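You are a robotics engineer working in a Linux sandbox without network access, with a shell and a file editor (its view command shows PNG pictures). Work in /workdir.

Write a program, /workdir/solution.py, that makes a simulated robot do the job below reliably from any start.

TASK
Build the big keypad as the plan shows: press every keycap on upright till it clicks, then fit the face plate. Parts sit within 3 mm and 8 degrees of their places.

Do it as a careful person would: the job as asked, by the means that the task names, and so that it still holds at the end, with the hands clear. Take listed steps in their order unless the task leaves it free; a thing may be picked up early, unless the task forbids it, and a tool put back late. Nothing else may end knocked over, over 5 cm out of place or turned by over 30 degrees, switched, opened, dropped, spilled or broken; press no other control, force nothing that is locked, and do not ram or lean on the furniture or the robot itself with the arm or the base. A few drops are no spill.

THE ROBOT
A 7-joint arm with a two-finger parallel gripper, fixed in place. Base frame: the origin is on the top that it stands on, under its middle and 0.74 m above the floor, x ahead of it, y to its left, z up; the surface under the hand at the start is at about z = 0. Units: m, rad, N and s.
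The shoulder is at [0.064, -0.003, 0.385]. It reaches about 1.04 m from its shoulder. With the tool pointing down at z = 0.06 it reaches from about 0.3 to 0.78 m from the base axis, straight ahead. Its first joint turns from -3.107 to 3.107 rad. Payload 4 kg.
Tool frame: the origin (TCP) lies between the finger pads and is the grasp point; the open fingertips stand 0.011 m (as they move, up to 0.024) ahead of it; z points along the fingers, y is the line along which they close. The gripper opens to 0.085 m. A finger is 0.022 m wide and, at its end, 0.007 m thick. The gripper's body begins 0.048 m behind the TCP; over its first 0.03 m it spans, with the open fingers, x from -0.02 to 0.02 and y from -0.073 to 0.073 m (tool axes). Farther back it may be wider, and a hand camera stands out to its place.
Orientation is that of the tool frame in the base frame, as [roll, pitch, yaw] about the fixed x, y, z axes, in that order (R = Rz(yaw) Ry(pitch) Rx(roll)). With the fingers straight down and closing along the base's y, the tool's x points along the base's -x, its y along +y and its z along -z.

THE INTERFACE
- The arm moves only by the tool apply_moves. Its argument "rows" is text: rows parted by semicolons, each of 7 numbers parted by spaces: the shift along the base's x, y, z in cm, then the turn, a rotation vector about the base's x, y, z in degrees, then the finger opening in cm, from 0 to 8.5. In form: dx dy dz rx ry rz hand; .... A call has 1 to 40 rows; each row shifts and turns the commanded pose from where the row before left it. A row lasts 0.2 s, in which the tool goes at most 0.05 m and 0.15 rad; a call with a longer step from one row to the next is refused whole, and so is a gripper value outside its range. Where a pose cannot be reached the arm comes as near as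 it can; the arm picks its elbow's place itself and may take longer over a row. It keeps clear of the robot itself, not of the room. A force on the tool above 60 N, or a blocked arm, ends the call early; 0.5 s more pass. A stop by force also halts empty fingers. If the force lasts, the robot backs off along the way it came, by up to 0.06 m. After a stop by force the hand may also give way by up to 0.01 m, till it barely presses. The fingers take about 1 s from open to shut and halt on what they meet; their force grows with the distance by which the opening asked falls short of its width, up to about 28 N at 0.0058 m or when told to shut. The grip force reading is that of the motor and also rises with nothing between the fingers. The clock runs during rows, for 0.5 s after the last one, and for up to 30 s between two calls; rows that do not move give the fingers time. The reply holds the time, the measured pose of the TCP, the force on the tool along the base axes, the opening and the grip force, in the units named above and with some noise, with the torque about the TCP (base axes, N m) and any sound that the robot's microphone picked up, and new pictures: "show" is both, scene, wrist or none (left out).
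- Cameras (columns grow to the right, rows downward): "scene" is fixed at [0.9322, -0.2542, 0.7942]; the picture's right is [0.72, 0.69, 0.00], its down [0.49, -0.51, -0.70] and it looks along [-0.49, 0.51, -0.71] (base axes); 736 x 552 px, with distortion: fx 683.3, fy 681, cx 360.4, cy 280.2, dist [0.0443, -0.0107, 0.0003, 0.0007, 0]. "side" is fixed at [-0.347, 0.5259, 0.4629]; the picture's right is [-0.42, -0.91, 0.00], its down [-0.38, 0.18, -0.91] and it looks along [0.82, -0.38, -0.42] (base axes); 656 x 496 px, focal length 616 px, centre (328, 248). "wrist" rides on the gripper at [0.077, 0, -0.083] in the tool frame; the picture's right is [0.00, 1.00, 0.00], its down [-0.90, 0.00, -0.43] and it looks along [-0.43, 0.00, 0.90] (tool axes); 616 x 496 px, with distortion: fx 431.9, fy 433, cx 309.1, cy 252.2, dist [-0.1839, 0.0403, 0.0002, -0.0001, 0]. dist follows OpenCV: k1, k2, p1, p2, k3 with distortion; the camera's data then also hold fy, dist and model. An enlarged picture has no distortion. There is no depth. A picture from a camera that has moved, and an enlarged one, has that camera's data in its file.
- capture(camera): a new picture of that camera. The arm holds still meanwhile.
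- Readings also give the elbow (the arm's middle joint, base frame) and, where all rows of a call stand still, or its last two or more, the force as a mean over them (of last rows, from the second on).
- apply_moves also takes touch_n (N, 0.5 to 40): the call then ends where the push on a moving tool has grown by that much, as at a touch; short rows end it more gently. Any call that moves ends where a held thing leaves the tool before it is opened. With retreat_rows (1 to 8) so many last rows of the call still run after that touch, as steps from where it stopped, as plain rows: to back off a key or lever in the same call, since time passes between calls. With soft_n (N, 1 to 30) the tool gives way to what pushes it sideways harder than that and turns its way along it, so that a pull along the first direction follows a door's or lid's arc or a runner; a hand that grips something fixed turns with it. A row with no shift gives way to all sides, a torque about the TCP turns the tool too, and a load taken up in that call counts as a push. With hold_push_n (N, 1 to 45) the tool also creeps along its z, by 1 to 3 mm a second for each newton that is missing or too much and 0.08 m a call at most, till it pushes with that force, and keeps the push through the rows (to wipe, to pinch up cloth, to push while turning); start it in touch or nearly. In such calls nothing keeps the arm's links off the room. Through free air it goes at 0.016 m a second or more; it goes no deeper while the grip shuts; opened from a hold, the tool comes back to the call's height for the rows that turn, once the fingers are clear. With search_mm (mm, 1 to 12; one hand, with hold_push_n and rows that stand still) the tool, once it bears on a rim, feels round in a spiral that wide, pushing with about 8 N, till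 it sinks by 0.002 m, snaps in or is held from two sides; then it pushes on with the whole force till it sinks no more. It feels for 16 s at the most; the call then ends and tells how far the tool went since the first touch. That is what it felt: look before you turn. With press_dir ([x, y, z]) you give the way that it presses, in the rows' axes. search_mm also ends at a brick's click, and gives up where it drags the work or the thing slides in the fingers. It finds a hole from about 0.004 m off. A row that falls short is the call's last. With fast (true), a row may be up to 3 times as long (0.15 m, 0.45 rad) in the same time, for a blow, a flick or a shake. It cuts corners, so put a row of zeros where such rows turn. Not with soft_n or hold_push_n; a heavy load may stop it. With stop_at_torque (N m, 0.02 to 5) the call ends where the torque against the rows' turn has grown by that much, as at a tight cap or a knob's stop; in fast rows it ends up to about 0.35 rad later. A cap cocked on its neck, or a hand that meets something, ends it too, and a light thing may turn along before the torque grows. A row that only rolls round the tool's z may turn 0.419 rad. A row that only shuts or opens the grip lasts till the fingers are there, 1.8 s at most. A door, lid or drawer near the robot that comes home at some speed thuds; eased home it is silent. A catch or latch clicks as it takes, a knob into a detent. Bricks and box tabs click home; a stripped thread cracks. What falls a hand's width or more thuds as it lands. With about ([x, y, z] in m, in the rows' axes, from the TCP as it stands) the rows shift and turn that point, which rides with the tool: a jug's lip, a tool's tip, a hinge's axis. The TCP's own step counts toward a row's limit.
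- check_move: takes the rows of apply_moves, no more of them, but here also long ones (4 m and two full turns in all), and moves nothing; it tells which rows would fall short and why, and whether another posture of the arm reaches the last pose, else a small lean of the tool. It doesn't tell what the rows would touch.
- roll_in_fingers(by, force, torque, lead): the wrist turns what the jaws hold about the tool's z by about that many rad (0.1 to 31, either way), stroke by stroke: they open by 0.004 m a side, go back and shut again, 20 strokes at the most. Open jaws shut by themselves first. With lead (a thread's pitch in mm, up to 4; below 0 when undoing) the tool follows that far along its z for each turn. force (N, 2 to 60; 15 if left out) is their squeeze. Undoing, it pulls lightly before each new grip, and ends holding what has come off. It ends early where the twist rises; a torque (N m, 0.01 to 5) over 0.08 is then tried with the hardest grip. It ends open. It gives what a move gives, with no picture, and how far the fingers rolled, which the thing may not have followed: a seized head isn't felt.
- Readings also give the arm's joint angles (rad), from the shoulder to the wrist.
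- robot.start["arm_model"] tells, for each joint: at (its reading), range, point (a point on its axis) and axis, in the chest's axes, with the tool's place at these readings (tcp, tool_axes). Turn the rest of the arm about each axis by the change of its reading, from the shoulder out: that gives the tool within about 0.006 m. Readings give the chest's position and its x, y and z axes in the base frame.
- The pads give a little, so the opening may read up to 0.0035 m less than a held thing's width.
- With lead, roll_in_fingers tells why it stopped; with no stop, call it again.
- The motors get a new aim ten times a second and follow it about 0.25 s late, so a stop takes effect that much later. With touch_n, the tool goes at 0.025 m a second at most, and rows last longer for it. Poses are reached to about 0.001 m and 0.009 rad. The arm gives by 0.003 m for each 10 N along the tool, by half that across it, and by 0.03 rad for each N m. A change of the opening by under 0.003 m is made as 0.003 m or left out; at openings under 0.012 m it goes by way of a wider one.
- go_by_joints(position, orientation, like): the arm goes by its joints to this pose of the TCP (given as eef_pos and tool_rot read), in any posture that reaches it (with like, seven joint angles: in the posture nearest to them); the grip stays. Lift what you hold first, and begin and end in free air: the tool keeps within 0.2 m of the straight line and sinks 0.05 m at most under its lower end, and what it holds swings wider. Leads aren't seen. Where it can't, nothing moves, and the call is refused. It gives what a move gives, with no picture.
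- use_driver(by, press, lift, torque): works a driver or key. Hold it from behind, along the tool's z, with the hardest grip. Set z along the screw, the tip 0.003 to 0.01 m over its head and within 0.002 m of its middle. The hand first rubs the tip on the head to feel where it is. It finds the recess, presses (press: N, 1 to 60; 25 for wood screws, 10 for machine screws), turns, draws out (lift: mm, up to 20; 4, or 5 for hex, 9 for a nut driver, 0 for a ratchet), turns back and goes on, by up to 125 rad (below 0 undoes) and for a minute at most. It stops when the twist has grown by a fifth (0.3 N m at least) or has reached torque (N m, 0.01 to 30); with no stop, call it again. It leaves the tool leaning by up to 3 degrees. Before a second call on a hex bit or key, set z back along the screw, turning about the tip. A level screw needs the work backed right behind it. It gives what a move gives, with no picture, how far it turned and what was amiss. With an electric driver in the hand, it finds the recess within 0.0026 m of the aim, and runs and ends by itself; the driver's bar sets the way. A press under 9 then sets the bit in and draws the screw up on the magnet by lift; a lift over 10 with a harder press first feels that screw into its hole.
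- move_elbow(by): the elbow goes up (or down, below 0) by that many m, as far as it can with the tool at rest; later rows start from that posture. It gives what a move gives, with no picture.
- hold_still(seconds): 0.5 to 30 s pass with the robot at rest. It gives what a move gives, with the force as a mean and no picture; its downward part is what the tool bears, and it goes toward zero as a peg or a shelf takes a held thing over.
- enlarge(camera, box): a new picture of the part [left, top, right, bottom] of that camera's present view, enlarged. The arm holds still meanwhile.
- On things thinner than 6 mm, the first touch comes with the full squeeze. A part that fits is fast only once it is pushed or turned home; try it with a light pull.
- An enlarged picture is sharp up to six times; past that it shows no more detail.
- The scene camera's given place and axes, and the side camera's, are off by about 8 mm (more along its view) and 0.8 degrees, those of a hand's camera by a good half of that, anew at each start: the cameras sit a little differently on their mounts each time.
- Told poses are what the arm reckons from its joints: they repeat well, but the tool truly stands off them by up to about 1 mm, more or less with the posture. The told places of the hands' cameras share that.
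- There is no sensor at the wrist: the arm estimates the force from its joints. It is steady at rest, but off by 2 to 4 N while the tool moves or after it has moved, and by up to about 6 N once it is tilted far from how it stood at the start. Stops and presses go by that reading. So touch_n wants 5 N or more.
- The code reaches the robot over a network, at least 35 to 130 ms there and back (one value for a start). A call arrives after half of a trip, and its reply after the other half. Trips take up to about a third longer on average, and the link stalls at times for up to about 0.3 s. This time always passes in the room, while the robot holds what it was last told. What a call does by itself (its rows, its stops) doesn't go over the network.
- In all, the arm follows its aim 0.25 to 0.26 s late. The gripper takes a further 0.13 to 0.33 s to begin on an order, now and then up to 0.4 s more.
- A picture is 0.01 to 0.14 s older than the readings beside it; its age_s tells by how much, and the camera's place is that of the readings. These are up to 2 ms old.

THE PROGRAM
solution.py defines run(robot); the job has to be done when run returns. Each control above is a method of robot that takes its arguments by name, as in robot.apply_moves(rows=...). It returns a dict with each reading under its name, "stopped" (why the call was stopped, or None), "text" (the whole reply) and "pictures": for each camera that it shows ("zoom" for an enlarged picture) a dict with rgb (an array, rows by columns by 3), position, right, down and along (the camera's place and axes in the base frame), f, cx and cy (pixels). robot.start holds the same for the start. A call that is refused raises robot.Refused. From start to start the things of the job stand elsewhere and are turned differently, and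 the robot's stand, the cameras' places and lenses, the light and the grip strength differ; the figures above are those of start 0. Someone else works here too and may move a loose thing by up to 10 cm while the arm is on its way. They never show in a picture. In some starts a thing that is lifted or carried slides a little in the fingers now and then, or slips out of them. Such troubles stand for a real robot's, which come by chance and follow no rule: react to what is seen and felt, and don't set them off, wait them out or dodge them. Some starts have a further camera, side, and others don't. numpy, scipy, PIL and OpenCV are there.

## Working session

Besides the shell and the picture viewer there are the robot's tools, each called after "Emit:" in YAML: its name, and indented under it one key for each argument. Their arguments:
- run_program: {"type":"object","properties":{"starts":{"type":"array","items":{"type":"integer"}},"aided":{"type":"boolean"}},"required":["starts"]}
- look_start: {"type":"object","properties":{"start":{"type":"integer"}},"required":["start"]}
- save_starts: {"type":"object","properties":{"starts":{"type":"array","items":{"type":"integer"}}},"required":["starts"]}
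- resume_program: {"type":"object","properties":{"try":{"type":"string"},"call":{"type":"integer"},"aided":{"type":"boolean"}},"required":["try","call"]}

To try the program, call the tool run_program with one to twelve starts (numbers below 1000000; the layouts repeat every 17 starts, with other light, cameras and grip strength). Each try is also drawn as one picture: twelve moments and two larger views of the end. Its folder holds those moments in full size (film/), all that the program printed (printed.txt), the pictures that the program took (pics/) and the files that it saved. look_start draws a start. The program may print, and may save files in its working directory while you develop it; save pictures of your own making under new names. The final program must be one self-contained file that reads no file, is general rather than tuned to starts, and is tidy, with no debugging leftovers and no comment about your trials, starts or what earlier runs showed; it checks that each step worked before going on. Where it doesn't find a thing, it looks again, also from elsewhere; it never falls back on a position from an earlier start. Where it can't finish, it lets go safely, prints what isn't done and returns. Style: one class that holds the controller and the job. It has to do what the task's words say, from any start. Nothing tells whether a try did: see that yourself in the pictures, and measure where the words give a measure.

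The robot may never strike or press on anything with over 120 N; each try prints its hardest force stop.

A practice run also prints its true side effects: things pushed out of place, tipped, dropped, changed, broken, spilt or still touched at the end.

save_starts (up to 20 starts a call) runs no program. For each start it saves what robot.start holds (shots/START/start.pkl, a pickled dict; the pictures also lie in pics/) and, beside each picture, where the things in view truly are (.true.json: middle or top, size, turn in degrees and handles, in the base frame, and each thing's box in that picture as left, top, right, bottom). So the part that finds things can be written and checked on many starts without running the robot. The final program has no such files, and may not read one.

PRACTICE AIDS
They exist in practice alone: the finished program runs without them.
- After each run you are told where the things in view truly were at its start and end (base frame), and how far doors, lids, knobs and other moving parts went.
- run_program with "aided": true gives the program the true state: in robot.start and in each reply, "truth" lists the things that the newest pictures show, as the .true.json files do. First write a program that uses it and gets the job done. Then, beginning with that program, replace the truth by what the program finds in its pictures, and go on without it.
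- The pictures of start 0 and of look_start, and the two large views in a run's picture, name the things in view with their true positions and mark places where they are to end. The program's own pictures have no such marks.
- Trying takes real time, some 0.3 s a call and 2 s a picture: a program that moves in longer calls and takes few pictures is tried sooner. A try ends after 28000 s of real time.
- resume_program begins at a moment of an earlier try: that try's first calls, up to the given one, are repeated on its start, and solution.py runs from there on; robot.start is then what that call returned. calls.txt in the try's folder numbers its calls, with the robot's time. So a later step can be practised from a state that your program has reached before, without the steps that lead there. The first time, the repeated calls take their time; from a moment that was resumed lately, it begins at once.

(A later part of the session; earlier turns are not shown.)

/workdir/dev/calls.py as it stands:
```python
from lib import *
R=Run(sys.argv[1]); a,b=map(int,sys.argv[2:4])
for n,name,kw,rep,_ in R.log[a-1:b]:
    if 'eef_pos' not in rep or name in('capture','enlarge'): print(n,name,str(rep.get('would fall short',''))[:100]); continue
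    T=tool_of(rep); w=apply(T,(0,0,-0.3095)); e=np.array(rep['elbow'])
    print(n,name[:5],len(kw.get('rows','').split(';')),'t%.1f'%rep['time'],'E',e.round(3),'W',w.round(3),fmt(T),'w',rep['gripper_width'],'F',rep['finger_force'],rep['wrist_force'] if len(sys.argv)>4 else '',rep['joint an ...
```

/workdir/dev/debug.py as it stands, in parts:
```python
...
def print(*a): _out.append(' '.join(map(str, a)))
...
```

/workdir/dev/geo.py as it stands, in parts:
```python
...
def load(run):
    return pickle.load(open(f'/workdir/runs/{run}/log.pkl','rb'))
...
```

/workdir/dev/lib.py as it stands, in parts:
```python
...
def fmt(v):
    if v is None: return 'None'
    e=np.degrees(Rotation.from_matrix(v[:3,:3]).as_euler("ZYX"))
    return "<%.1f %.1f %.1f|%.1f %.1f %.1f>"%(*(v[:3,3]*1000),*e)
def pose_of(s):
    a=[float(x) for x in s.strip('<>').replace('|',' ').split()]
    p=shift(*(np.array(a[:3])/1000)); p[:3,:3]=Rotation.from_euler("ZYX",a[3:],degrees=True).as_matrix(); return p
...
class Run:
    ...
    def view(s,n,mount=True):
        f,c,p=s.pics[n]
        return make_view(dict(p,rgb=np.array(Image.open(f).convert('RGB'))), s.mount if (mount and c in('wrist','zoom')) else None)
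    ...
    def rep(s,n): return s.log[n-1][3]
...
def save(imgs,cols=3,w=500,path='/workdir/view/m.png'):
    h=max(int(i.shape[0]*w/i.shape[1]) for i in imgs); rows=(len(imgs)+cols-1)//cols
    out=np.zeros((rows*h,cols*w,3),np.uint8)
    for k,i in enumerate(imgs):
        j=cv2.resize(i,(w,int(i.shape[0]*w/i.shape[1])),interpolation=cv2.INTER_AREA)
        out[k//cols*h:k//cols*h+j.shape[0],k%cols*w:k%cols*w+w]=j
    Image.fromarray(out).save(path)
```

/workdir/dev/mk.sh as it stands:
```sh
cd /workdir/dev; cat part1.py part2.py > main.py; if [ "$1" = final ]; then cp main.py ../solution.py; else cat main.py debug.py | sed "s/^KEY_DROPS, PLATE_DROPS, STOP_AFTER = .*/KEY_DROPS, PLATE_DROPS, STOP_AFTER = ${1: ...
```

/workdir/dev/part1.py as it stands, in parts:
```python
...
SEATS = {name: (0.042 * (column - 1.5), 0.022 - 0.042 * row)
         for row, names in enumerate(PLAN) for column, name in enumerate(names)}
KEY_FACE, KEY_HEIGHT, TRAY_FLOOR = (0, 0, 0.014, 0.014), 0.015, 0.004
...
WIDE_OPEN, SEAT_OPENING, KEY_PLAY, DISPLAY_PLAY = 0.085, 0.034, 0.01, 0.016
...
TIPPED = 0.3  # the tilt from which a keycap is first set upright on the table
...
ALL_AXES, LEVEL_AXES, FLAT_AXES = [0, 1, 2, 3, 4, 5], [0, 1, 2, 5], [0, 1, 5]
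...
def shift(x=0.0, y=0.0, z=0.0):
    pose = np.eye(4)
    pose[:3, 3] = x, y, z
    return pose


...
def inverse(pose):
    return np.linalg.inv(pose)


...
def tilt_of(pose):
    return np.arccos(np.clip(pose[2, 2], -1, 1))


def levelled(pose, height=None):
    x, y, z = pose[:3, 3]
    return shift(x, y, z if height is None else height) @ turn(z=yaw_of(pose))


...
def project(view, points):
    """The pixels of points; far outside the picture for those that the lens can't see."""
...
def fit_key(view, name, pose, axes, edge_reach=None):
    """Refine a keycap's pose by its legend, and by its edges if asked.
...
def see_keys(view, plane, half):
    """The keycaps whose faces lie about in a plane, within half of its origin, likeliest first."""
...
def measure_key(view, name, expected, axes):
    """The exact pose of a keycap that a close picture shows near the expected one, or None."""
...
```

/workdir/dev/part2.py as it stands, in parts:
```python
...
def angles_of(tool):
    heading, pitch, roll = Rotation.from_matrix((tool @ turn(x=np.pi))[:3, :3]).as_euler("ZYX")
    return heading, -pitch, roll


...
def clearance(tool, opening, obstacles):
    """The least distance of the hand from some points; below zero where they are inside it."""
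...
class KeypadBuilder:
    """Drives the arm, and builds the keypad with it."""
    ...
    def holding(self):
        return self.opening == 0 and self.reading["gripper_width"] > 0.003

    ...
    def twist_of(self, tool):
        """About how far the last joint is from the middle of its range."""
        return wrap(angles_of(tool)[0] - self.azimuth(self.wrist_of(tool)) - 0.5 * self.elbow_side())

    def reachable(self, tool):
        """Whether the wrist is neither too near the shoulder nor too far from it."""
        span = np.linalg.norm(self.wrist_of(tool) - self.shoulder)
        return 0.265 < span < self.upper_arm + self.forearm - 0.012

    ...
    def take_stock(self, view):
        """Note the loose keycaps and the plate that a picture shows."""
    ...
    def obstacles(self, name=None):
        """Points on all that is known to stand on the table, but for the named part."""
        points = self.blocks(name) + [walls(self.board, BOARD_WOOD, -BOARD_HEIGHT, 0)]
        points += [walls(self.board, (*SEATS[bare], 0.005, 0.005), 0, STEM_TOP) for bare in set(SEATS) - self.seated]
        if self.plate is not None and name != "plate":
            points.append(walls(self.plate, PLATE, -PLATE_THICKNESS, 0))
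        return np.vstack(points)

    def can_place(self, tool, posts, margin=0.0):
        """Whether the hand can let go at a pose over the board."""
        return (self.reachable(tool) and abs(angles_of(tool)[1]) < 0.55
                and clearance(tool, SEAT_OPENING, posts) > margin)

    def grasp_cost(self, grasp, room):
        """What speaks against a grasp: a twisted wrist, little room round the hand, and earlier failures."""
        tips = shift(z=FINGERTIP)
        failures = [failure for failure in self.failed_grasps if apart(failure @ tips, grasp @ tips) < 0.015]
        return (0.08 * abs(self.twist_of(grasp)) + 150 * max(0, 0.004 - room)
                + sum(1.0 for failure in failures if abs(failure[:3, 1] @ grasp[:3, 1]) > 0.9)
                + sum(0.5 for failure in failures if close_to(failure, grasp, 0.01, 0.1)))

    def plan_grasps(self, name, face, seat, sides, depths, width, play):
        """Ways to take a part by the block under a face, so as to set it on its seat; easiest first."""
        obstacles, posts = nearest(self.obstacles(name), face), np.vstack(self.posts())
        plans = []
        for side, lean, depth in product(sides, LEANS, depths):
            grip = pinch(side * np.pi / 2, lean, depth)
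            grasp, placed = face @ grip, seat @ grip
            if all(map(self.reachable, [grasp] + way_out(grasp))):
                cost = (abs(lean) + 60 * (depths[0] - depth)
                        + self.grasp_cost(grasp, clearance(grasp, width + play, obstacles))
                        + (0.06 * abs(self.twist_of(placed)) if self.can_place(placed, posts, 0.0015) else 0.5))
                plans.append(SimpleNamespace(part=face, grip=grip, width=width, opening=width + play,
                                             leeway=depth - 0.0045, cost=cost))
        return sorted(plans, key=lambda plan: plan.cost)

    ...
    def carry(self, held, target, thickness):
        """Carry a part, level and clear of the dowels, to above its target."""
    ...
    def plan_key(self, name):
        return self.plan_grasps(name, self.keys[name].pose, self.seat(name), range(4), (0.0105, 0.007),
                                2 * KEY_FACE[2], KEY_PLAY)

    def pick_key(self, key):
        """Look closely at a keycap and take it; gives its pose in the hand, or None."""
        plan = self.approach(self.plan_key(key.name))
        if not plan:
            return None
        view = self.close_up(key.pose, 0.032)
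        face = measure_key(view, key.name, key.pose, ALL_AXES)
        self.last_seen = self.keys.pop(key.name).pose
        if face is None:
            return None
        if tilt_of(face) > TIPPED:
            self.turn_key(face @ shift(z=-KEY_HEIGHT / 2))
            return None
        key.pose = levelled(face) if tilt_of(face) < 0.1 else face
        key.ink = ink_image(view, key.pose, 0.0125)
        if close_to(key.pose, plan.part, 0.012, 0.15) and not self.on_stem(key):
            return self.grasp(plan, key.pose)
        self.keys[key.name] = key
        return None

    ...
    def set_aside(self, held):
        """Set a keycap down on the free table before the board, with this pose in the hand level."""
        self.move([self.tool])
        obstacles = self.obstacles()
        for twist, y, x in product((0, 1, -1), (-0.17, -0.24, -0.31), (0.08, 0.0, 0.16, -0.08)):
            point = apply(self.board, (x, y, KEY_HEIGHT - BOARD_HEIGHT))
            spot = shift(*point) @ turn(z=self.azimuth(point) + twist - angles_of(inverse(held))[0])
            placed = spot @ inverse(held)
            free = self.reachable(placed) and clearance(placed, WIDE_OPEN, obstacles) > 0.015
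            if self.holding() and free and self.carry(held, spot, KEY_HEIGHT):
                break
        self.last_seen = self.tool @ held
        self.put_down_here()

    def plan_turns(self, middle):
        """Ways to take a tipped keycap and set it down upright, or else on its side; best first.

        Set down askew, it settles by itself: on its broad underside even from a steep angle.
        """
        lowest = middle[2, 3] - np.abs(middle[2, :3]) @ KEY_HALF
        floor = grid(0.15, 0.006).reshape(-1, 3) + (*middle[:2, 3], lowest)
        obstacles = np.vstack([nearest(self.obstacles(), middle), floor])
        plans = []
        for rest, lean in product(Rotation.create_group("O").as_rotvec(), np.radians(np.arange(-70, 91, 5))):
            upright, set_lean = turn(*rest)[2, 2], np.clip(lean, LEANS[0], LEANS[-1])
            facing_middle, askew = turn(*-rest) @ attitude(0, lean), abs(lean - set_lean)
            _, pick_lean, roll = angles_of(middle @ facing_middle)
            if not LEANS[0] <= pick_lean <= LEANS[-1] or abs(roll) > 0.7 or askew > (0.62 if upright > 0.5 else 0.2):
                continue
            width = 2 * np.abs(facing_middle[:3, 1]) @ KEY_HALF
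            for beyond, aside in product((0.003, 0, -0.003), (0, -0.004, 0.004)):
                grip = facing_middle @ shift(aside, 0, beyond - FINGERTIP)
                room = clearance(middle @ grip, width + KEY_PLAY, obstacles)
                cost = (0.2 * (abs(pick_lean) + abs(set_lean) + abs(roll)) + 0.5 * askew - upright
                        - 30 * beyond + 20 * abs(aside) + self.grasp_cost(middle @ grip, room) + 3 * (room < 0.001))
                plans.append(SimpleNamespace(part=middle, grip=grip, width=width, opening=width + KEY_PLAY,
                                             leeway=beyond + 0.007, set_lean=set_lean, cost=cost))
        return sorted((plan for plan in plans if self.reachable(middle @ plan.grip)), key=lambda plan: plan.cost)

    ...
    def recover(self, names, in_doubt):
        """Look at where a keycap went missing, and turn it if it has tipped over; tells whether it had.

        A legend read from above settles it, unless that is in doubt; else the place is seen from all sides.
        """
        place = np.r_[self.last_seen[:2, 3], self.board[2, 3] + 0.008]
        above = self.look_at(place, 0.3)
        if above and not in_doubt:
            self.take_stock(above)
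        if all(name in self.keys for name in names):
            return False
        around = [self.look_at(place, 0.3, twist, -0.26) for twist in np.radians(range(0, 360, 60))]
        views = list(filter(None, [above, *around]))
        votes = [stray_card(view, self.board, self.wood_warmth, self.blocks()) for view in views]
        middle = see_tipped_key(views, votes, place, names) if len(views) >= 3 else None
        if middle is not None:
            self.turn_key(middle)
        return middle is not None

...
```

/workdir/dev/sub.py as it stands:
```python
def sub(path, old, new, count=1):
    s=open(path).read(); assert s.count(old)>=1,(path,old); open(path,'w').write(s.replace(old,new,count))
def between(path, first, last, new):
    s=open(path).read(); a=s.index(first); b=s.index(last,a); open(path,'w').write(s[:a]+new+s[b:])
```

```bash
cd /workdir/dev; cat > seg.sh <<'EOF'
# usage: seg.sh RUN a b
awk -v a=$2 -v b=$3 '{ if (match($0, /#[0-9]+/)) { n=substr($0,RSTART+1,RLENGTH-1)+0; on=(n>=a && n<=b) } if (on) print }' ../runs/$1/trace.txt | sed 's/\[view[^]]*\] \[arr[^]]*\]//; s/stop: stopped in row/row/; s/: the force on the tool changed.*//' | grep -v "BOARD\|fit_block" | cut -c1-${4:-200}
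EOF
sh seg.sh 025_start0 82 137; echo; sh seg.sh 025_start1 66 73; echo; sh seg.sh 025_start13 191 198; echo;  sh seg.sh 025_start13 317 342
```

```text
    put_down_here() #83-84 t137 -> None
  set_aside(<0.1 0.0 12.8|90.4 0.1 179.8>) #82-84 t137 -> None
    track_board(view) #87-87 t140 -> True
  find_board_again() #84-87 t140 -> True
  take_stock(view) #90-90 t142 -> None
  STOCK missing [] plate True
recover([Confirm] False) #87-90 t142 -> False
  approach([..150]) #90-92 t151 -> plan([94.0, -0.0, -0.0] set 0 w 28 lee 6.0 cost 0.08)
  measure_key(view Confirm <421.7 268.8 48.4|4.1 0.0 0.0> [0 1 2 3 4 5]) #93-93 t151 -> <421.8 269.2 48.1|3.7 0.0 13.1>
pick_key(Confirm:0.13<421.8 269.2 48.1|3.7 0.0 13.1>) #90-93 t151 -> None
  approach([..136]) #93-95 t157 -> plan([94.0, 13.0, 0.0] set 0 w 28 lee 6.0 cost 0.10)
  measure_key(view Confirm <421.8 269.2 48.1|3.7 0.0 13.1> [0 1 2 3 4 5]) #96-96 t157 -> <422.0 268.7 48.0|3.8 -0.2 13.6>
  grasp(plan([94.0, 13.0, 0.0] set 0 w 28 lee 6.0 cost 0.10) <422.0 268.7 48.0|3.8 -0.2 13.6>) #96-100 t164 -> <-0.0 0.0 13.3|90.0 0.1 179.8>
pick_key(Confirm:0.13<422.0 268.7 48.0|3.8 -0.2 13.6>) #93-100 t164 -> <-0.0 0.0 13.3|90.0 0.1 179.8>
  carry(<-0.0 0.0 13.3|90.0 0.1 179.8> <512.7 208.5 50.5|0.3 0.0 0.0> 0.015) #100-102 t166 -> True
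  track_board(view) #103-103 t166 -> True
  measure_held_key(Confirm:0.13<422.0 268.7 48.0|3.8 -0.2 13.6> <-0.0 0.0 13.3|90.0 0.1 179.8>) #103-104 t166 -> <-0.0 -0.4 13.6|90.0 0.1 179.5>
      #106 apply_moves {'touch_n': 11} pos [0.5132, 0.2081, 0.0661] F [0.2, -0.5, 3.5] w 0.0282 heard None went None row 8
      #107 apply_moves {'touch_n': 11} pos [0.5132, 0.2083, 0.0661] F [0.7, 0.5, 4.3] w 0.0282 heard None went None row 5
    measure_held_key(Confirm:0.13<422.0 268.7 48.0|3.8 -0.2 13.6> <-0.0 -0.4 13.6|90.0 0.1 179.5>) #108-109 t173 -> <-0.2 -0.4 14.1|90.1 0.1 179.3>
  slip_onto_stem(Confirm:0.13<422.0 268.7 48.0|3.8 -0.2 13.6> <-0.0 -0.4 13.6|90.0 0.1 179.5>) #104-109 t173 -> True
      #115 apply_moves {'touch_n': 11} pos [0.5126, 0.2088, 0.0747] F [0.6, -1.2, 2.7] w 0.0 heard None went None row 8
      #116 apply_moves {'hold_push_n': 28} pos [0.5126, 0.2088, 0.0732] F [-5.2, -2.4, 27.7] w 0.0 heard snap went None stop: None
  press_home(Confirm) #111-117 t184 -> True
press_on(Confirm:0.13<422.0 268.7 48.0|3.8 -0.2 13.6> <-0.0 0.0 13.3|90.0 0.1 179.8>) #100-117 t184 -> True
  approach([..144]) #117-119 t190 -> plan([105.0, -0.0, -0.0] set 0 w 28 lee 6.0 cost 0.06)
  measure_key(view 6 <269.3 311.3 19.4|14.6 0.0 0.0> [0 1 2 3 4 5]) #120-120 t190 -> <269.5 311.3 20.7|14.3 0.1 0.3>
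  grasp(plan([105.0, -0.0, -0.0] set 0 w 28 lee 6.0 cost 0.06) <269.5 311.3 20.7|14.3 0.0 0.0>) #120-124 t198 -> <-0.6 0.0 13.4|89.7 0.2 179.9>
pick_key(6:0.09<269.5 311.3 20.7|14.3 0.0 0.0>) #117-124 t198 -> <-0.6 0.0 13.4|89.7 0.2 179.9>
DROP key at row 0 of 9 [0.3358, 0.3045, 0.098]
  carry(<-0.6 0.0 13.4|89.7 0.2 179.9> <470.3 250.2 50.5|0.3 0.0 0.0> 0.015) #124-126 t198 -> False
    put_down_here() #127-128 t203 -> None
  set_aside(<-0.6 0.0 13.4|89.7 0.2 179.9>) #126-128 t203 -> None
    track_board(view) #131-131 t207 -> True
  find_board_again() #128-131 t207 -> True
press_on(6:0.09<269.5 311.3 20.7|14.3 0.0 0.0> <-0.6 0.0 13.4|89.7 0.2 179.9>) #124-131 t207 -> False
  take_stock(view) #134-134 t209 -> None
  STOCK missing [] plate True
recover([6] False) #131-134 t209 -> False
  approach([..144]) #134-136 t219 -> plan([93.0, -0.0, -0.0] set 0 w 28 lee 2.5 cost 0.29)
  measure_key(view Cancel <505.6 213.8 63.3|2.8 0.0 0.0> [0 1 2 3 4 5]) #137-137 t219 -> None
pick_key(Cancel:0.01<505.6 213.8 63.3|2.8 0.0 0.0>) #134-137 t219 -> None
recover([Cancel] False) #137-159 t253 -> False

  see_tipped_key( [0.293, -0.328, 0.037] [Confirm]) #66-66 t108 -> <309.0 -286.6 13.4|77.7 87.6 168.5>
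    approach([..918]) #66-68 t118 -> plan([-1.0, 0.0, 2.0] set 0 w 15 lee 10.0 cost 0.05)
      #71 apply_moves {'touch_n': 6} pos [0.3079, -0.2877, 0.0518] F [0.8, -1.0, 0.6] w 0.0254 heard None went None row 2
    grasp(plan([-1.0, 0.0, 2.0] set 0 w 15 lee 10.0 cost 0.05) <309.0 -286.6 13.4|77.7 87.6 168.5>) #68-73 t124 -> None
  turn_key(<309.0 -286.6 13.4|77.7 87.6 168.5>) #66-73 t124 -> None
recover([Confirm] False) #73-122 t201 -> True

  see_tipped_key( [0.401, 0.272, 0.038] [4]) #191-191 t280 -> <345.8 299.0 19.6|-9.2 47.0 -4.2>
    approach([..504]) #191-193 t286 -> plan([-6.0, -2.0, -3.0] set 45 w 28 lee 4.0 cost -0.62)
      #195 apply_moves {'touch_n': 6} pos [0.3493, 0.3004, 0.0517] F [0.7, -0.4, 2.4] w 0.038 heard None went None row 5
      #196 apply_moves {'touch_n': 6} pos [0.3479, 0.301, 0.0516] F [0.7, -0.7, -0.6] w 0.0383 heard None went None row 2
    grasp(plan([-6.0, -2.0, -3.0] set 45 w 28 lee 4.0 cost -0.62) <345.8 299.0 19.6|-9.2 47.0 -4.2>) #193-198 t294 -> None
  turn_key(<345.8 299.0 19.6|-9.2 47.0 -4.2>) #191-198 t294 -> None
recover([4] False) #198-237 t353 -> True

  see_tipped_key( [0.549, 0.227, 0.038] [5]) #317-317 t468 -> <576.2 212.9 44.3|-82.0 70.7 105.2>
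    approach([..792]) #317-319 t477 -> plan([82.0, -19.0, -5.0] set 0 w 15 lee 4.0 cost 0.26)
    grasp(plan([82.0, -19.0, -5.0] set 0 w 15 lee 4.0 cost 0.26) <576.2 212.9 44.3|-82.0 70.7 105.2>) #319-324 t486 -> None
  turn_key(<576.2 212.9 44.3|-82.0 70.7 105.2>) #317-324 t486 -> None
  take_stock(view) #327-327 t490 -> None
  STOCK missing [] plate True
recover([5] False) #324-327 t490 -> False
  approach([..132]) #327-329 t499 -> plan([-14.0, -0.0, -0.0] set 0 w 28 lee 6.0 cost 1.36)
  measure_key(view 5 <581.3 217.4 20.2|-13.8 0.0 0.0> [0 1 2 3 4 5]) #330-330 t499 -> None
pick_key(5:0.06<581.3 217.4 20.2|-13.8 0.0 0.0>) #327-330 t499 -> None
  take_stock(view) #333-333 t502 -> None
  STOCK missing [] plate True
recover([5] False) #330-333 t502 -> False
  approach([..132]) #333-335 t510 -> plan([-14.0, -0.0, -0.0] set 0 w 28 lee 6.0 cost 1.29)
  measure_key(view 5 <580.7 217.0 22.8|-14.0 0.0 0.0> [0 1 2 3 4 5]) #336-336 t510 -> None
pick_key(5:0.07<580.7 217.0 22.8|-14.0 0.0 0.0>) #333-336 t510 -> None
  take_stock(view) #339-339 t512 -> None
  STOCK missing [] plate True
recover([5] False) #336-339 t512 -> False
  approach([..132]) #339-341 t520 -> plan([-14.0, -0.0, -0.0] set 0 w 28 lee 6.0 cost 1.34)
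  measure_key(view 5 <581.0 216.9 22.8|-13.7 0.0 0.0> [0 1 2 3 4 5]) #342-342 t520 -> None
pick_key(5:0.07<581.0 216.9 22.8|-13.7 0.0 0.0>) #339-342 t520 -> None
recover([5] True) #342-368 t559 -> True
```

```bash
cd /workdir/dev; sh seg.sh 025_start13 364 520 170 | grep -v "STOCK\|take_stock" | head -50; python3 calls.py 025_start13 318 324; python3 calls.py 025_start13 365 368
cat > t50.py <<'EOF'
from lib import *
R=Run('025_start13')
ims=[]
for lo,hi in ((296,317),(343,364),(396,417)):
    ns=[n for n in sorted(R.pics) if lo<=n<=hi]
    for n in ns[:7:2]:
        v=R.view(n); u,w=project(v,np.array([0.58,0.213,0.04])).astype(int)
        im=v.blurred[0].astype(np.uint8); ims.append(np.ascontiguousarray(im[max(w-70,0):w+70,max(u-70,0):u+70]))
    tr=[t for t in R.rep(ns[0]).get('truth',[]) if 'keycap' in t['name'] and 'tray' not in t['name'] and np.hypot(t['centre'][0]-0.58,t['centre'][1]-0.213)<0.025]
    print([(t['name'],t['centre'],t.get('tilt')) for t in tr])
save(ims,4,350)
EOF
python3 t50.py
```

```text
  see_tipped_key( [0.581, 0.217, 0.038] [5]) #364-364 t547 -> <574.3 214.8 41.4|-60.9 56.0 -63.6>
    approach([..729]) #364-366 t555 -> plan([4.0, 10.0, -31.0] set 55 w 28 lee 10.0 cost 3.60)
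      #367 apply_moves {'touch_n': 11} pos [0.5652, 0.2299, 0.0829] F [-0.3, 0.4, -0.5] w 0.0383 heard None went None row 6
    grasp(plan([4.0, 10.0, -31.0] set 55 w 28 lee 10.0 cost 3.60) <574.3 214.8 41.4|-60.9 56.0 -63.6>) #366-368 t559 -> None
  turn_key(<574.3 214.8 41.4|-60.9 56.0 -63.6>) #364-368 t559 -> None
      #384 move_elbow {'by': -0.07800447011885936} pos [0.4832, 0.1776, 0.205] F [-1.4, -1.3, 0.7] w 0.0851 heard None went None stop: None
  see_tipped_key( [0.574, 0.215, 0.038] [5]) #391-391 t588 -> <574.3 214.9 41.1|-62.2 53.4 -63.1>
    approach([..720]) #391-393 t596 -> plan([6.0, 16.0, -34.0] set 55 w 28 lee 4.0 cost 4.87)
      #394 apply_moves {'touch_n': 11} pos [0.5618, 0.2334, 0.0844] F [1.4, -1.8, 1.4] w 0.0383 heard None went None row 6
    grasp(plan([6.0, 16.0, -34.0] set 55 w 28 lee 4.0 cost 4.87) <574.3 214.9 41.1|-62.2 53.4 -63.1>) #393-395 t600 -> None
  turn_key(<574.3 214.9 41.1|-62.2 53.4 -63.1>) #391-395 t600 -> None
recover([5] True) #368-395 t600 -> True
  see_tipped_key( [0.574, 0.215, 0.038] [5]) #417-417 t628 -> <578.4 212.6 37.0|88.9 30.4 40.2>
    approach([..666]) #417-419 t637 -> plan([64.0, 2.0, 34.0] set 40 w 28 lee 4.0 cost 3.48)
      #423 apply_moves {'touch_n': 6} pos [0.5945, 0.2088, 0.069] F [-0.1, -2.0, 2.7] w 0.038 heard None went None row 5
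      #424 apply_moves {'touch_n': 6} pos [0.5941, 0.2087, 0.068] F [0.6, -3.5, 4.0] w 0.038 heard None went None row 3
      #425 apply_moves {'touch_n': 6} pos [0.5939, 0.2088, 0.0677] F [-0.3, -3.3, 3.6] w 0.038 heard None went None row 3
    grasp(plan([64.0, 2.0, 34.0] set 40 w 28 lee 4.0 cost 3.48) <578.4 212.6 37.0|88.9 30.4 40.2>) #419-427 t648 -> None
  turn_key(<578.4 212.6 37.0|88.9 30.4 40.2>) #417-427 t648 -> None
recover([5] True) #395-427 t648 -> True
      #428 move_elbow {'by': -0.021212669175260712} pos [0.6146, 0.1975, 0.1234] F [-0.3, -1.7, 0.5] w 0.0376 heard None went None stop: None
      #444 move_elbow {'by': -0.07950763368346847} pos [0.4862, 0.1757, 0.2051] F [-1.0, -1.2, -0.4] w 0.0848 heard None went None stop: None
  see_tipped_key( [0.578, 0.213, 0.038] [5]) #451-451 t679 -> <576.0 218.3 38.8|-58.9 65.4 127.6>
    approach([..801]) #451-453 t690 -> plan([87.0, 5.0, -15.0] set 25 w 15 lee 10.0 cost 4.86)
      #455 apply_moves {'touch_n': 6} pos [0.5718, 0.2214, 0.0704] F [-0.3, -1.4, 0.7] w 0.0248 heard None went None row 5
      #456 apply_moves {'touch_n': 6} pos [0.5714, 0.2215, 0.0704] F [-1.4, -1.5, 0.1] w 0.0248 heard None went None row 3
    grasp(plan([87.0, 5.0, -15.0] set 25 w 15 lee 10.0 cost 4.86) <576.0 218.3 38.8|-58.9 65.4 127.6>) #453-458 t697 -> None
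  turn_key(<576.0 218.3 38.8|-58.9 65.4 127.6>) #451-458 t697 -> None
recover([5] True) #427-458 t697 -> True
  see_tipped_key( [0.576, 0.218, 0.038] [5]) #480-480 t725 -> <574.7 217.6 38.4|-84.3 69.4 -78.2>
    approach([..792]) #480-482 t734 -> plan([-12.0, -15.0, -21.0] set 55 w 28 lee 10.0 cost 5.68)
    grasp(plan([-12.0, -15.0, -21.0] set 55 w 28 lee 10.0 cost 5.68) <574.7 217.6 38.4|-84.3 69.4 -78.2>) #482-486 t740 -> None
  turn_key(<574.7 217.6 38.4|-84.3 69.4 -78.2>) #480-486 t740 -> None
recover([5] True) #458-486 t740 -> True
  see_tipped_key( [0.575, 0.218, 0.038] [5]) #508-508 t768 -> <580.7 213.2 35.7|88.6 30.2 42.6>
    approach([..735]) #508-510 t778 -> plan([60.0, 5.0, 36.0] set 45 w 28 lee 4.0 cost 4.50)
      #512 apply_moves {'touch_n': 6} pos [0.5933, 0.2035, 0.0721] F [0.2, -2.1, 1.5] w 0.038 heard None went None row 3
      #513 apply_moves {'touch_n': 6} pos [0.5942, 0.2035, 0.0702] F [0.2, -1.4, 4.0] w 0.038 heard None went None row 4
      #514 apply_moves {'touch_n': 6} pos [0.5957, 0.2027, 0.0675] F [-1.5, -2.6, 4.1] w 0.0383 heard None went None row 4
      #515 apply_moves {'touch_n': 6} pos [0.5962, 0.202, 0.0665] F [-1.2, -2.4, 3.5] w 0.0383 heard None went None row 3
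      #516 apply_moves {'touch_n': 6} pos [0.5965, 0.2019, 0.0663] F [-0.7, -2.1, 3.3] w 0.0383 heard None went None row 3
    grasp(plan([60.0, 5.0, 36.0] set 45 w 28 lee 4.0 cost 4.50) <580.7 213.2 35.7|88.6 30.2 42.6>) #510-518 t789 -> None
  turn_key(<580.7 213.2 35.7|88.6 30.2 42.6>) #508-518 t789 -> None
recover([5] True) #486-518 t789 -> True
      #519 move_elbow {'by': -0.02778302105723518} pos [0.6167, 0.1865, 0.1214] F [-0.6, -2.8, 0.3] w 0.038 heard None went None stop: None
      #520 move_elbow {'by': -0.027930569564814656} pos [0.6168, 0.1864, 0.1215] F [-0.6, -3.1, 0.4] w 0.038 heard None went None stop: None
recover([5] True) #518-550 t840 -> True
318 check_move 
319 apply 19 t477.4 E [0.447 0.066 0.536] W [0.559 0.337 0.423] <573.7 236.8 130.1|82.0 18.4 174.7> w 0.0251 F 0.1    
320 apply 5 t480.2 E [0.457 0.057 0.513] W [0.56  0.322 0.379] <574.9 221.5 86.5|82.0 18.4 174.7> w 0.0251 F 0.0    
321 apply 5 t481.7 E [0.46  0.062 0.502] W [0.562 0.324 0.362] <574.8 221.2 70.2|82.1 18.9 175.0> w 0.0251 F 0.8    
322 apply 1 t483.1 E [0.458 0.064 0.507] W [0.559 0.328 0.371] <572.4 226.0 78.6|81.8 18.7 174.9> w 0.005 F 36.0    
323 apply 1 t485.1 E [0.457 0.064 0.508] W [0.56  0.328 0.371] <572.8 225.9 78.9|81.8 18.8 175.0> w 0.0248 F 0.0    
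324 apply 2 t486.0 E [0.446 0.068 0.538] W [0.559 0.338 0.423] <572.4 236.2 130.6|81.8 18.7 174.9> w 0.0248 F 0.1    
365 check_move 
366 apply 11 t555.4 E [0.388 0.183 0.574] W [0.499 0.402 0.377] <558.1 247.9 115.3|4.3 -10.3 149.3> w 0.0383 F 0.1    
367 apply 6 t558.3 E [0.399 0.177 0.561] W [0.505 0.381 0.346] <565.2 229.9 82.9|4.4 -10.3 149.9> w 0.0383 F 0.1    row 6: the force on the tool changed by as much as was asked; th
368 apply 2 t559.2 E [0.379 0.181 0.591] W [0.496 0.403 0.402] <556.3 252.7 138.8|4.4 -10.4 150.0> w 0.0383 F 0.2    
[('number keycap', [0.577, 0.213, 0.044], 32)]
[('number keycap', [0.577, 0.216, 0.043], 31)]
[('number keycap', [0.577, 0.216, 0.043], 31)]
```

View /workdir/view/m.png

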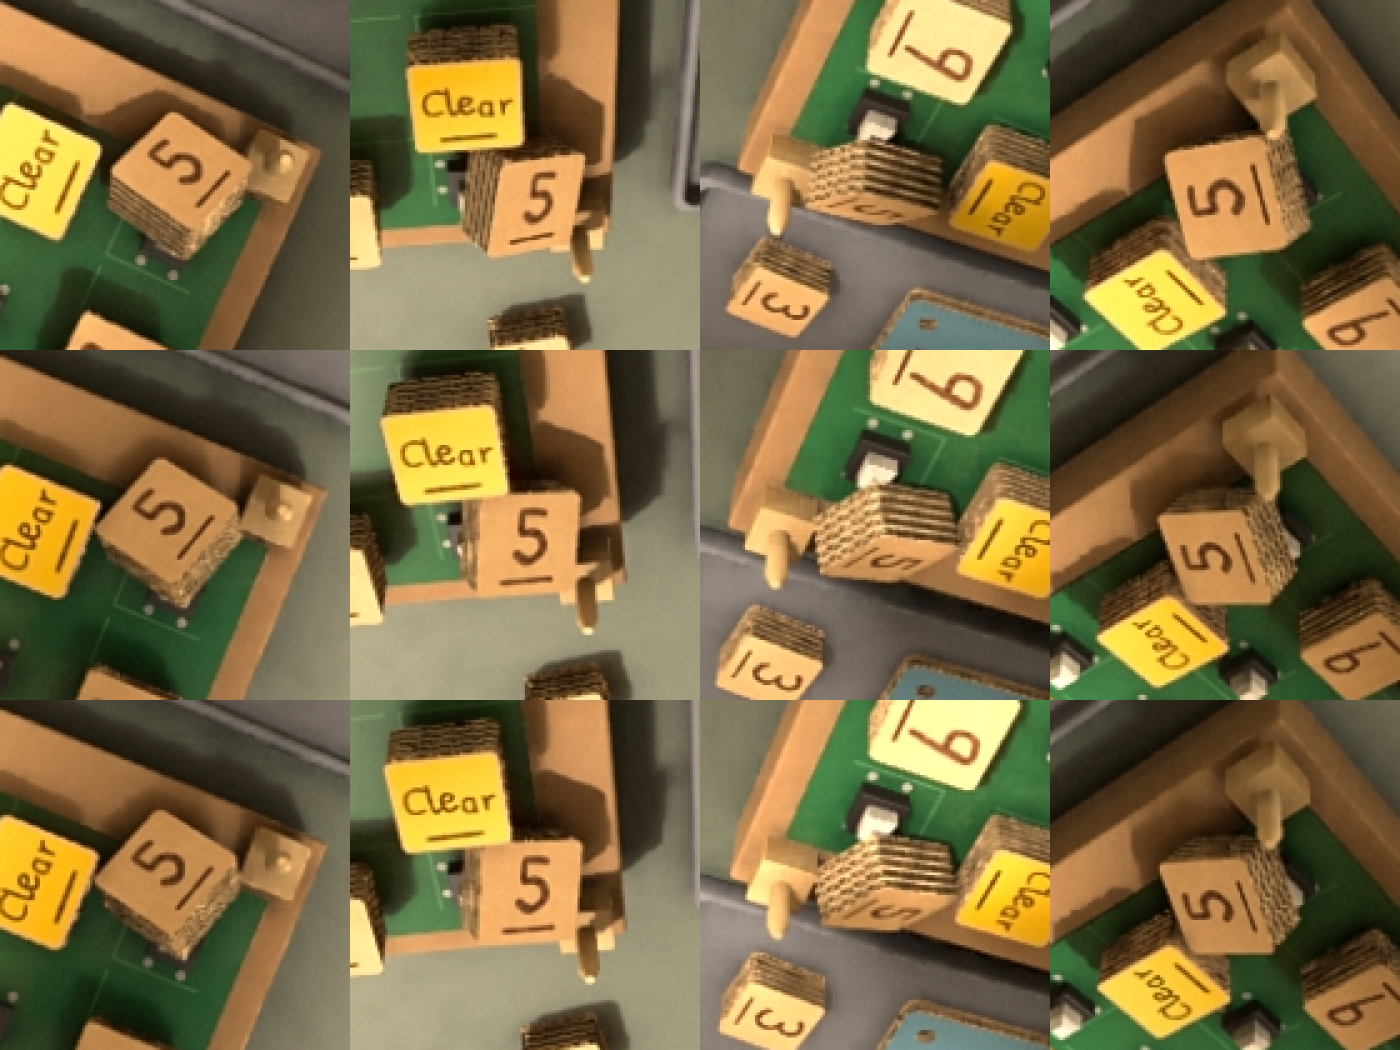

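```bash
cd /workdir/dev; cat > t51.py <<'EOF'
from lib import *
import time
R=Run('025_start13')
for n,e in ((330,'<581.3 217.4 20.2|-13.8 0.0 0.0>'),(336,'<580.7 217.0 22.8|-14.0 0.0 0.0>'),(342,'<581.0 216.9 22.8|-13.7 0.0 0.0>')):
    v=R.view(n); p=pose_of(e)
    print(n,[fmt(measure_key(v,'5',shift(z=dz)@p,ALL_AXES)) for dz in (0,0.01,0.02,0.028)])
for c in R.cases:
    ns=[n for n in sorted(R.pics) if c['n0']<n<=c['n1'] and R.pics[n][1]=='wrist']
    if c['name']!='5' or len(ns)<7 or c['n0']>400: continue
    print('case',c['n0'])
    for n in ns[:7]:
        v=R.view(n)
        ks=[k for k in see_keys(v,shift(*c['point'][:2],0.05),0.16) if k.name=='5']
        print('  ',n,[(round(k.score,3),fmt(k.pose),fmt(fit_key(v,'5',k.pose,ALL_AXES)[0])) for k in ks])
save([R.view(n).blurred[0].astype(np.uint8) for n in (330,336,342)],3,400)
EOF
python3 t51.py
```

```text
330 ['None', 'None', 'None', 'None']
336 ['None', 'None', 'None', 'None']
342 ['None', 'None', 'None', 'None']
case 295
   298 []
   301 [(np.float64(0.054), '<589.5 218.9 69.0|-13.8 0.0 0.0>', '<583.0 214.3 55.0|-18.5 22.0 -13.7>')]
   304 []
   307 []
   310 []
   314 []
   317 []
case 342
   345 [(np.float64(0.067), '<580.7 216.9 22.7|-13.7 0.0 0.0>', '<580.7 216.9 44.8|-17.4 -15.4 22.0>')]
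   348 [(np.float64(0.041), '<590.9 220.9 68.1|-17.7 0.0 0.0>', '<581.2 217.0 52.3|-18.2 15.3 -24.1>')]
   351 []
   354 []
   357 []
   361 []
   364 []
case 368
   371 [(np.float64(0.06), '<581.3 217.3 20.8|-13.7 0.0 0.0>', '<580.7 217.1 50.8|-18.3 15.6 -25.5>')]
   374 [(np.float64(0.047), '<589.7 220.7 66.8|-17.4 0.0 0.0>', '<581.3 217.3 52.4|-18.1 15.3 -25.9>')]
   377 []
   380 []
   383 []
   388 []
   391 []
case 395
   398 [(np.float64(0.061), '<581.2 217.1 20.3|-13.6 0.0 0.0>', '<580.7 217.0 50.0|-18.2 15.7 -25.4>')]
   401 [(np.float64(0.046), '<589.9 220.7 66.9|-17.5 0.0 0.0>', '<581.6 217.3 52.6|-18.0 15.2 -26.2>')]
   404 []
   407 []
   410 []
   414 []
   417 []
```

View /workdir/view/m.png

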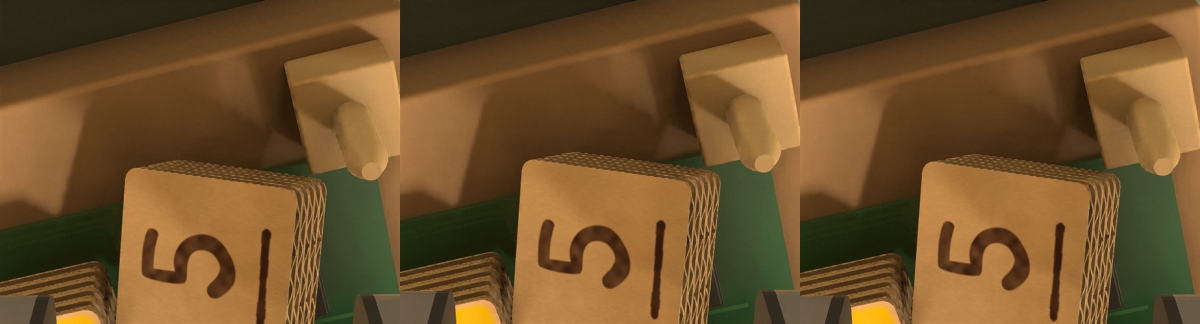

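```bash
cd /workdir/dev; cp part1.py part1_025.py; cp part2.py part2_025.py; cat > e7.py <<'EOF'
from sub import *
P='part2.py'
sub(P,'''                cost = (abs(lean) + 60 * (depths[0] - depth)
                        + self.grasp_cost(grasp, clearance(grasp, width + play, obstacles))
                        + (0.06 * abs(self.twist_of(placed)) if self.can_place(placed, posts, 0.0015) else 0.5))
                plans.append(SimpleNamespace(part=face, grip=grip, width=width, opening=width + play,
                                             leeway=depth - 0.0045, cost=cost))
''','''                room = clearance(grasp, width + play, obstacles)
                cost = (abs(lean) + 60 * (depths[0] - depth) + self.grasp_cost(grasp, room)
                        + (0.06 * abs(self.twist_of(placed)) if self.can_place(placed, posts, 0.0015) else 0.5))
                plans.append(SimpleNamespace(part=face, grip=grip, width=width, opening=width + play,
                                             leeway=depth - 0.0045, room=room, cost=cost))
''')
sub(P,'''        """Look closely at a keycap and take it; gives its pose in the hand, or None."""
''','''        """Look closely at a keycap and take it; gives its pose in the hand, or None.

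        One that is tipped or hemmed in is only moved to the free table, to be taken from there.
        """
''')
sub(P,'''        if tilt_of(face) > TIPPED:
            self.turn_key''','''        if tilt_of(face) > TIPPED or plan.room < 0:
            self.turn_key''')
sub(P,'''            free = self.reachable(placed) and clearance(placed, WIDE_OPEN, obstacles) > 0.015
            if self.holding() and free and self.carry(held, spot, KEY_HEIGHT):
''','''            free = min(clearance(placed, opening, obstacles) for opening in (0, SEAT_OPENING, WIDE_OPEN)) > 0.02
            if self.holding() and free and self.reachable(placed) and self.carry(held, spot, KEY_HEIGHT):
''')
sub(P,'''product((0.003, 0, -0.003), (0, -0.004, 0.004)):''','''product((0.003, 0, -0.003), (0, -0.004, 0.004, -0.011, 0.011, -0.018, 0.018)):''')
sub(P,'''            self.take_stock(above)
''','''            self.take_stock(above)
            for key in filter(None, map(self.keys.get, names)):  # if it leans, it only looks farther off
                key.pose = levelled(fit_key(above, key.name, key.pose, ALL_AXES)[0])
''')
EOF
python3 e7.py; sh mk.sh "range(1,13), 0, False"
cat > t52.py <<'EOF'
from lib import *
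import time
class Rb:
    Refused=Exception
for st,run,face in ((1,'025_start1','<214.4 -494.4 44.5|-91.8 0.0 0.0>'),(13,'025_start13','<598 214 42.8|0.0 0.0 0.0>')):
    R=Run(run); rb=Rb(); rb.start=pickle.load(open('/workdir/shots/%d/start.pkl'%st,'rb'))
    B=KeypadBuilder(rb); B.board=B.bench=R.cases[-1]['board']; name=R.cases[-1]['name']
    B.seated=set(SEATS)-{name}; f=pose_of(face); B.keys={name:SimpleNamespace(name=name,pose=f,score=1)}
    print(st,fmt(inverse(B.board)@f),[(round(p.room*1e3,1),round(p.cost,2)) for p in B.plan_key(name)[:4]])
    B.keys={}; t=time.time(); P=B.plan_turns(f@shift(z=-KEY_HEIGHT/2)); print(len(P),time.time()-t)
    for p in P[:4]: print('  ',np.degrees(angles_of(p.part@p.grip)).round(),fmt(p.grip),round(p.cost,2),p.width,round(clearance(p.part@p.grip,p.opening,B.obstacles())*1e3,1))
EOF
python3 t52.py
```

```text
1 <95.4 -54.5 15.7|-1.1 0.0 0.0> [(np.float64(-3.6), np.float64(1.27)), (np.float64(-3.4), np.float64(1.3)), (np.float64(-3.0), np.float64(1.34)), (np.float64(-3.6), np.float64(1.35))]
1791 9.24121379852295
   [-92.   5.   0.] <15.6 0.0 28.0|0.0 -5.0 180.0> -0.27 0.028000000000000004 2.8
   [-92.  -0.   0.] <18.0 0.0 26.5|0.0 0.0 180.0> -0.23 0.028000000000000004 2.3
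   [88. -5. -0.] <15.6 -0.0 28.0|180.0 5.0 180.0> -0.15 0.028000000000000008 2.8
   [-92.  -5.   0.] <20.2 0.0 24.8|0.0 5.0 180.0> -0.14 0.028000000000000004 1.9
13 <97.0 -54.7 13.2|-0.2 0.0 0.0> [(np.float64(-3.7), np.float64(1.28)), (np.float64(-3.7), np.float64(1.36)), (np.float64(-3.7), np.float64(1.37)), (np.float64(-2.5), np.float64(1.37))]
1688 5.503286600112915
   [ 0. -0. -0.] <18.0 0.0 20.5|0.0 0.0 180.0> -0.46 0.028000000000000004 2.7
   [ 0.  5. -0.] <16.1 0.0 22.0|0.0 -5.0 180.0> -0.42 0.028000000000000004 2.6
   [ 0. -0. -0.] <18.0 0.0 23.5|0.0 0.0 180.0> -0.4 0.028000000000000004 2.9
   [-0. -5. -0.] <20.0 0.0 21.8|0.0 5.0 180.0> -0.38 0.028000000000000004 2.9/workdir/dev/t52.py:10: UserWarning: Gimbal lock detected. Setting third angle to zero since it is not possible to uniquely determine all angles.
  B.keys={}; t=time.time(); P=B.plan_turns(f@shift(z=-KEY_HEIGHT/2)); print(len(P),time.time()-t)
```

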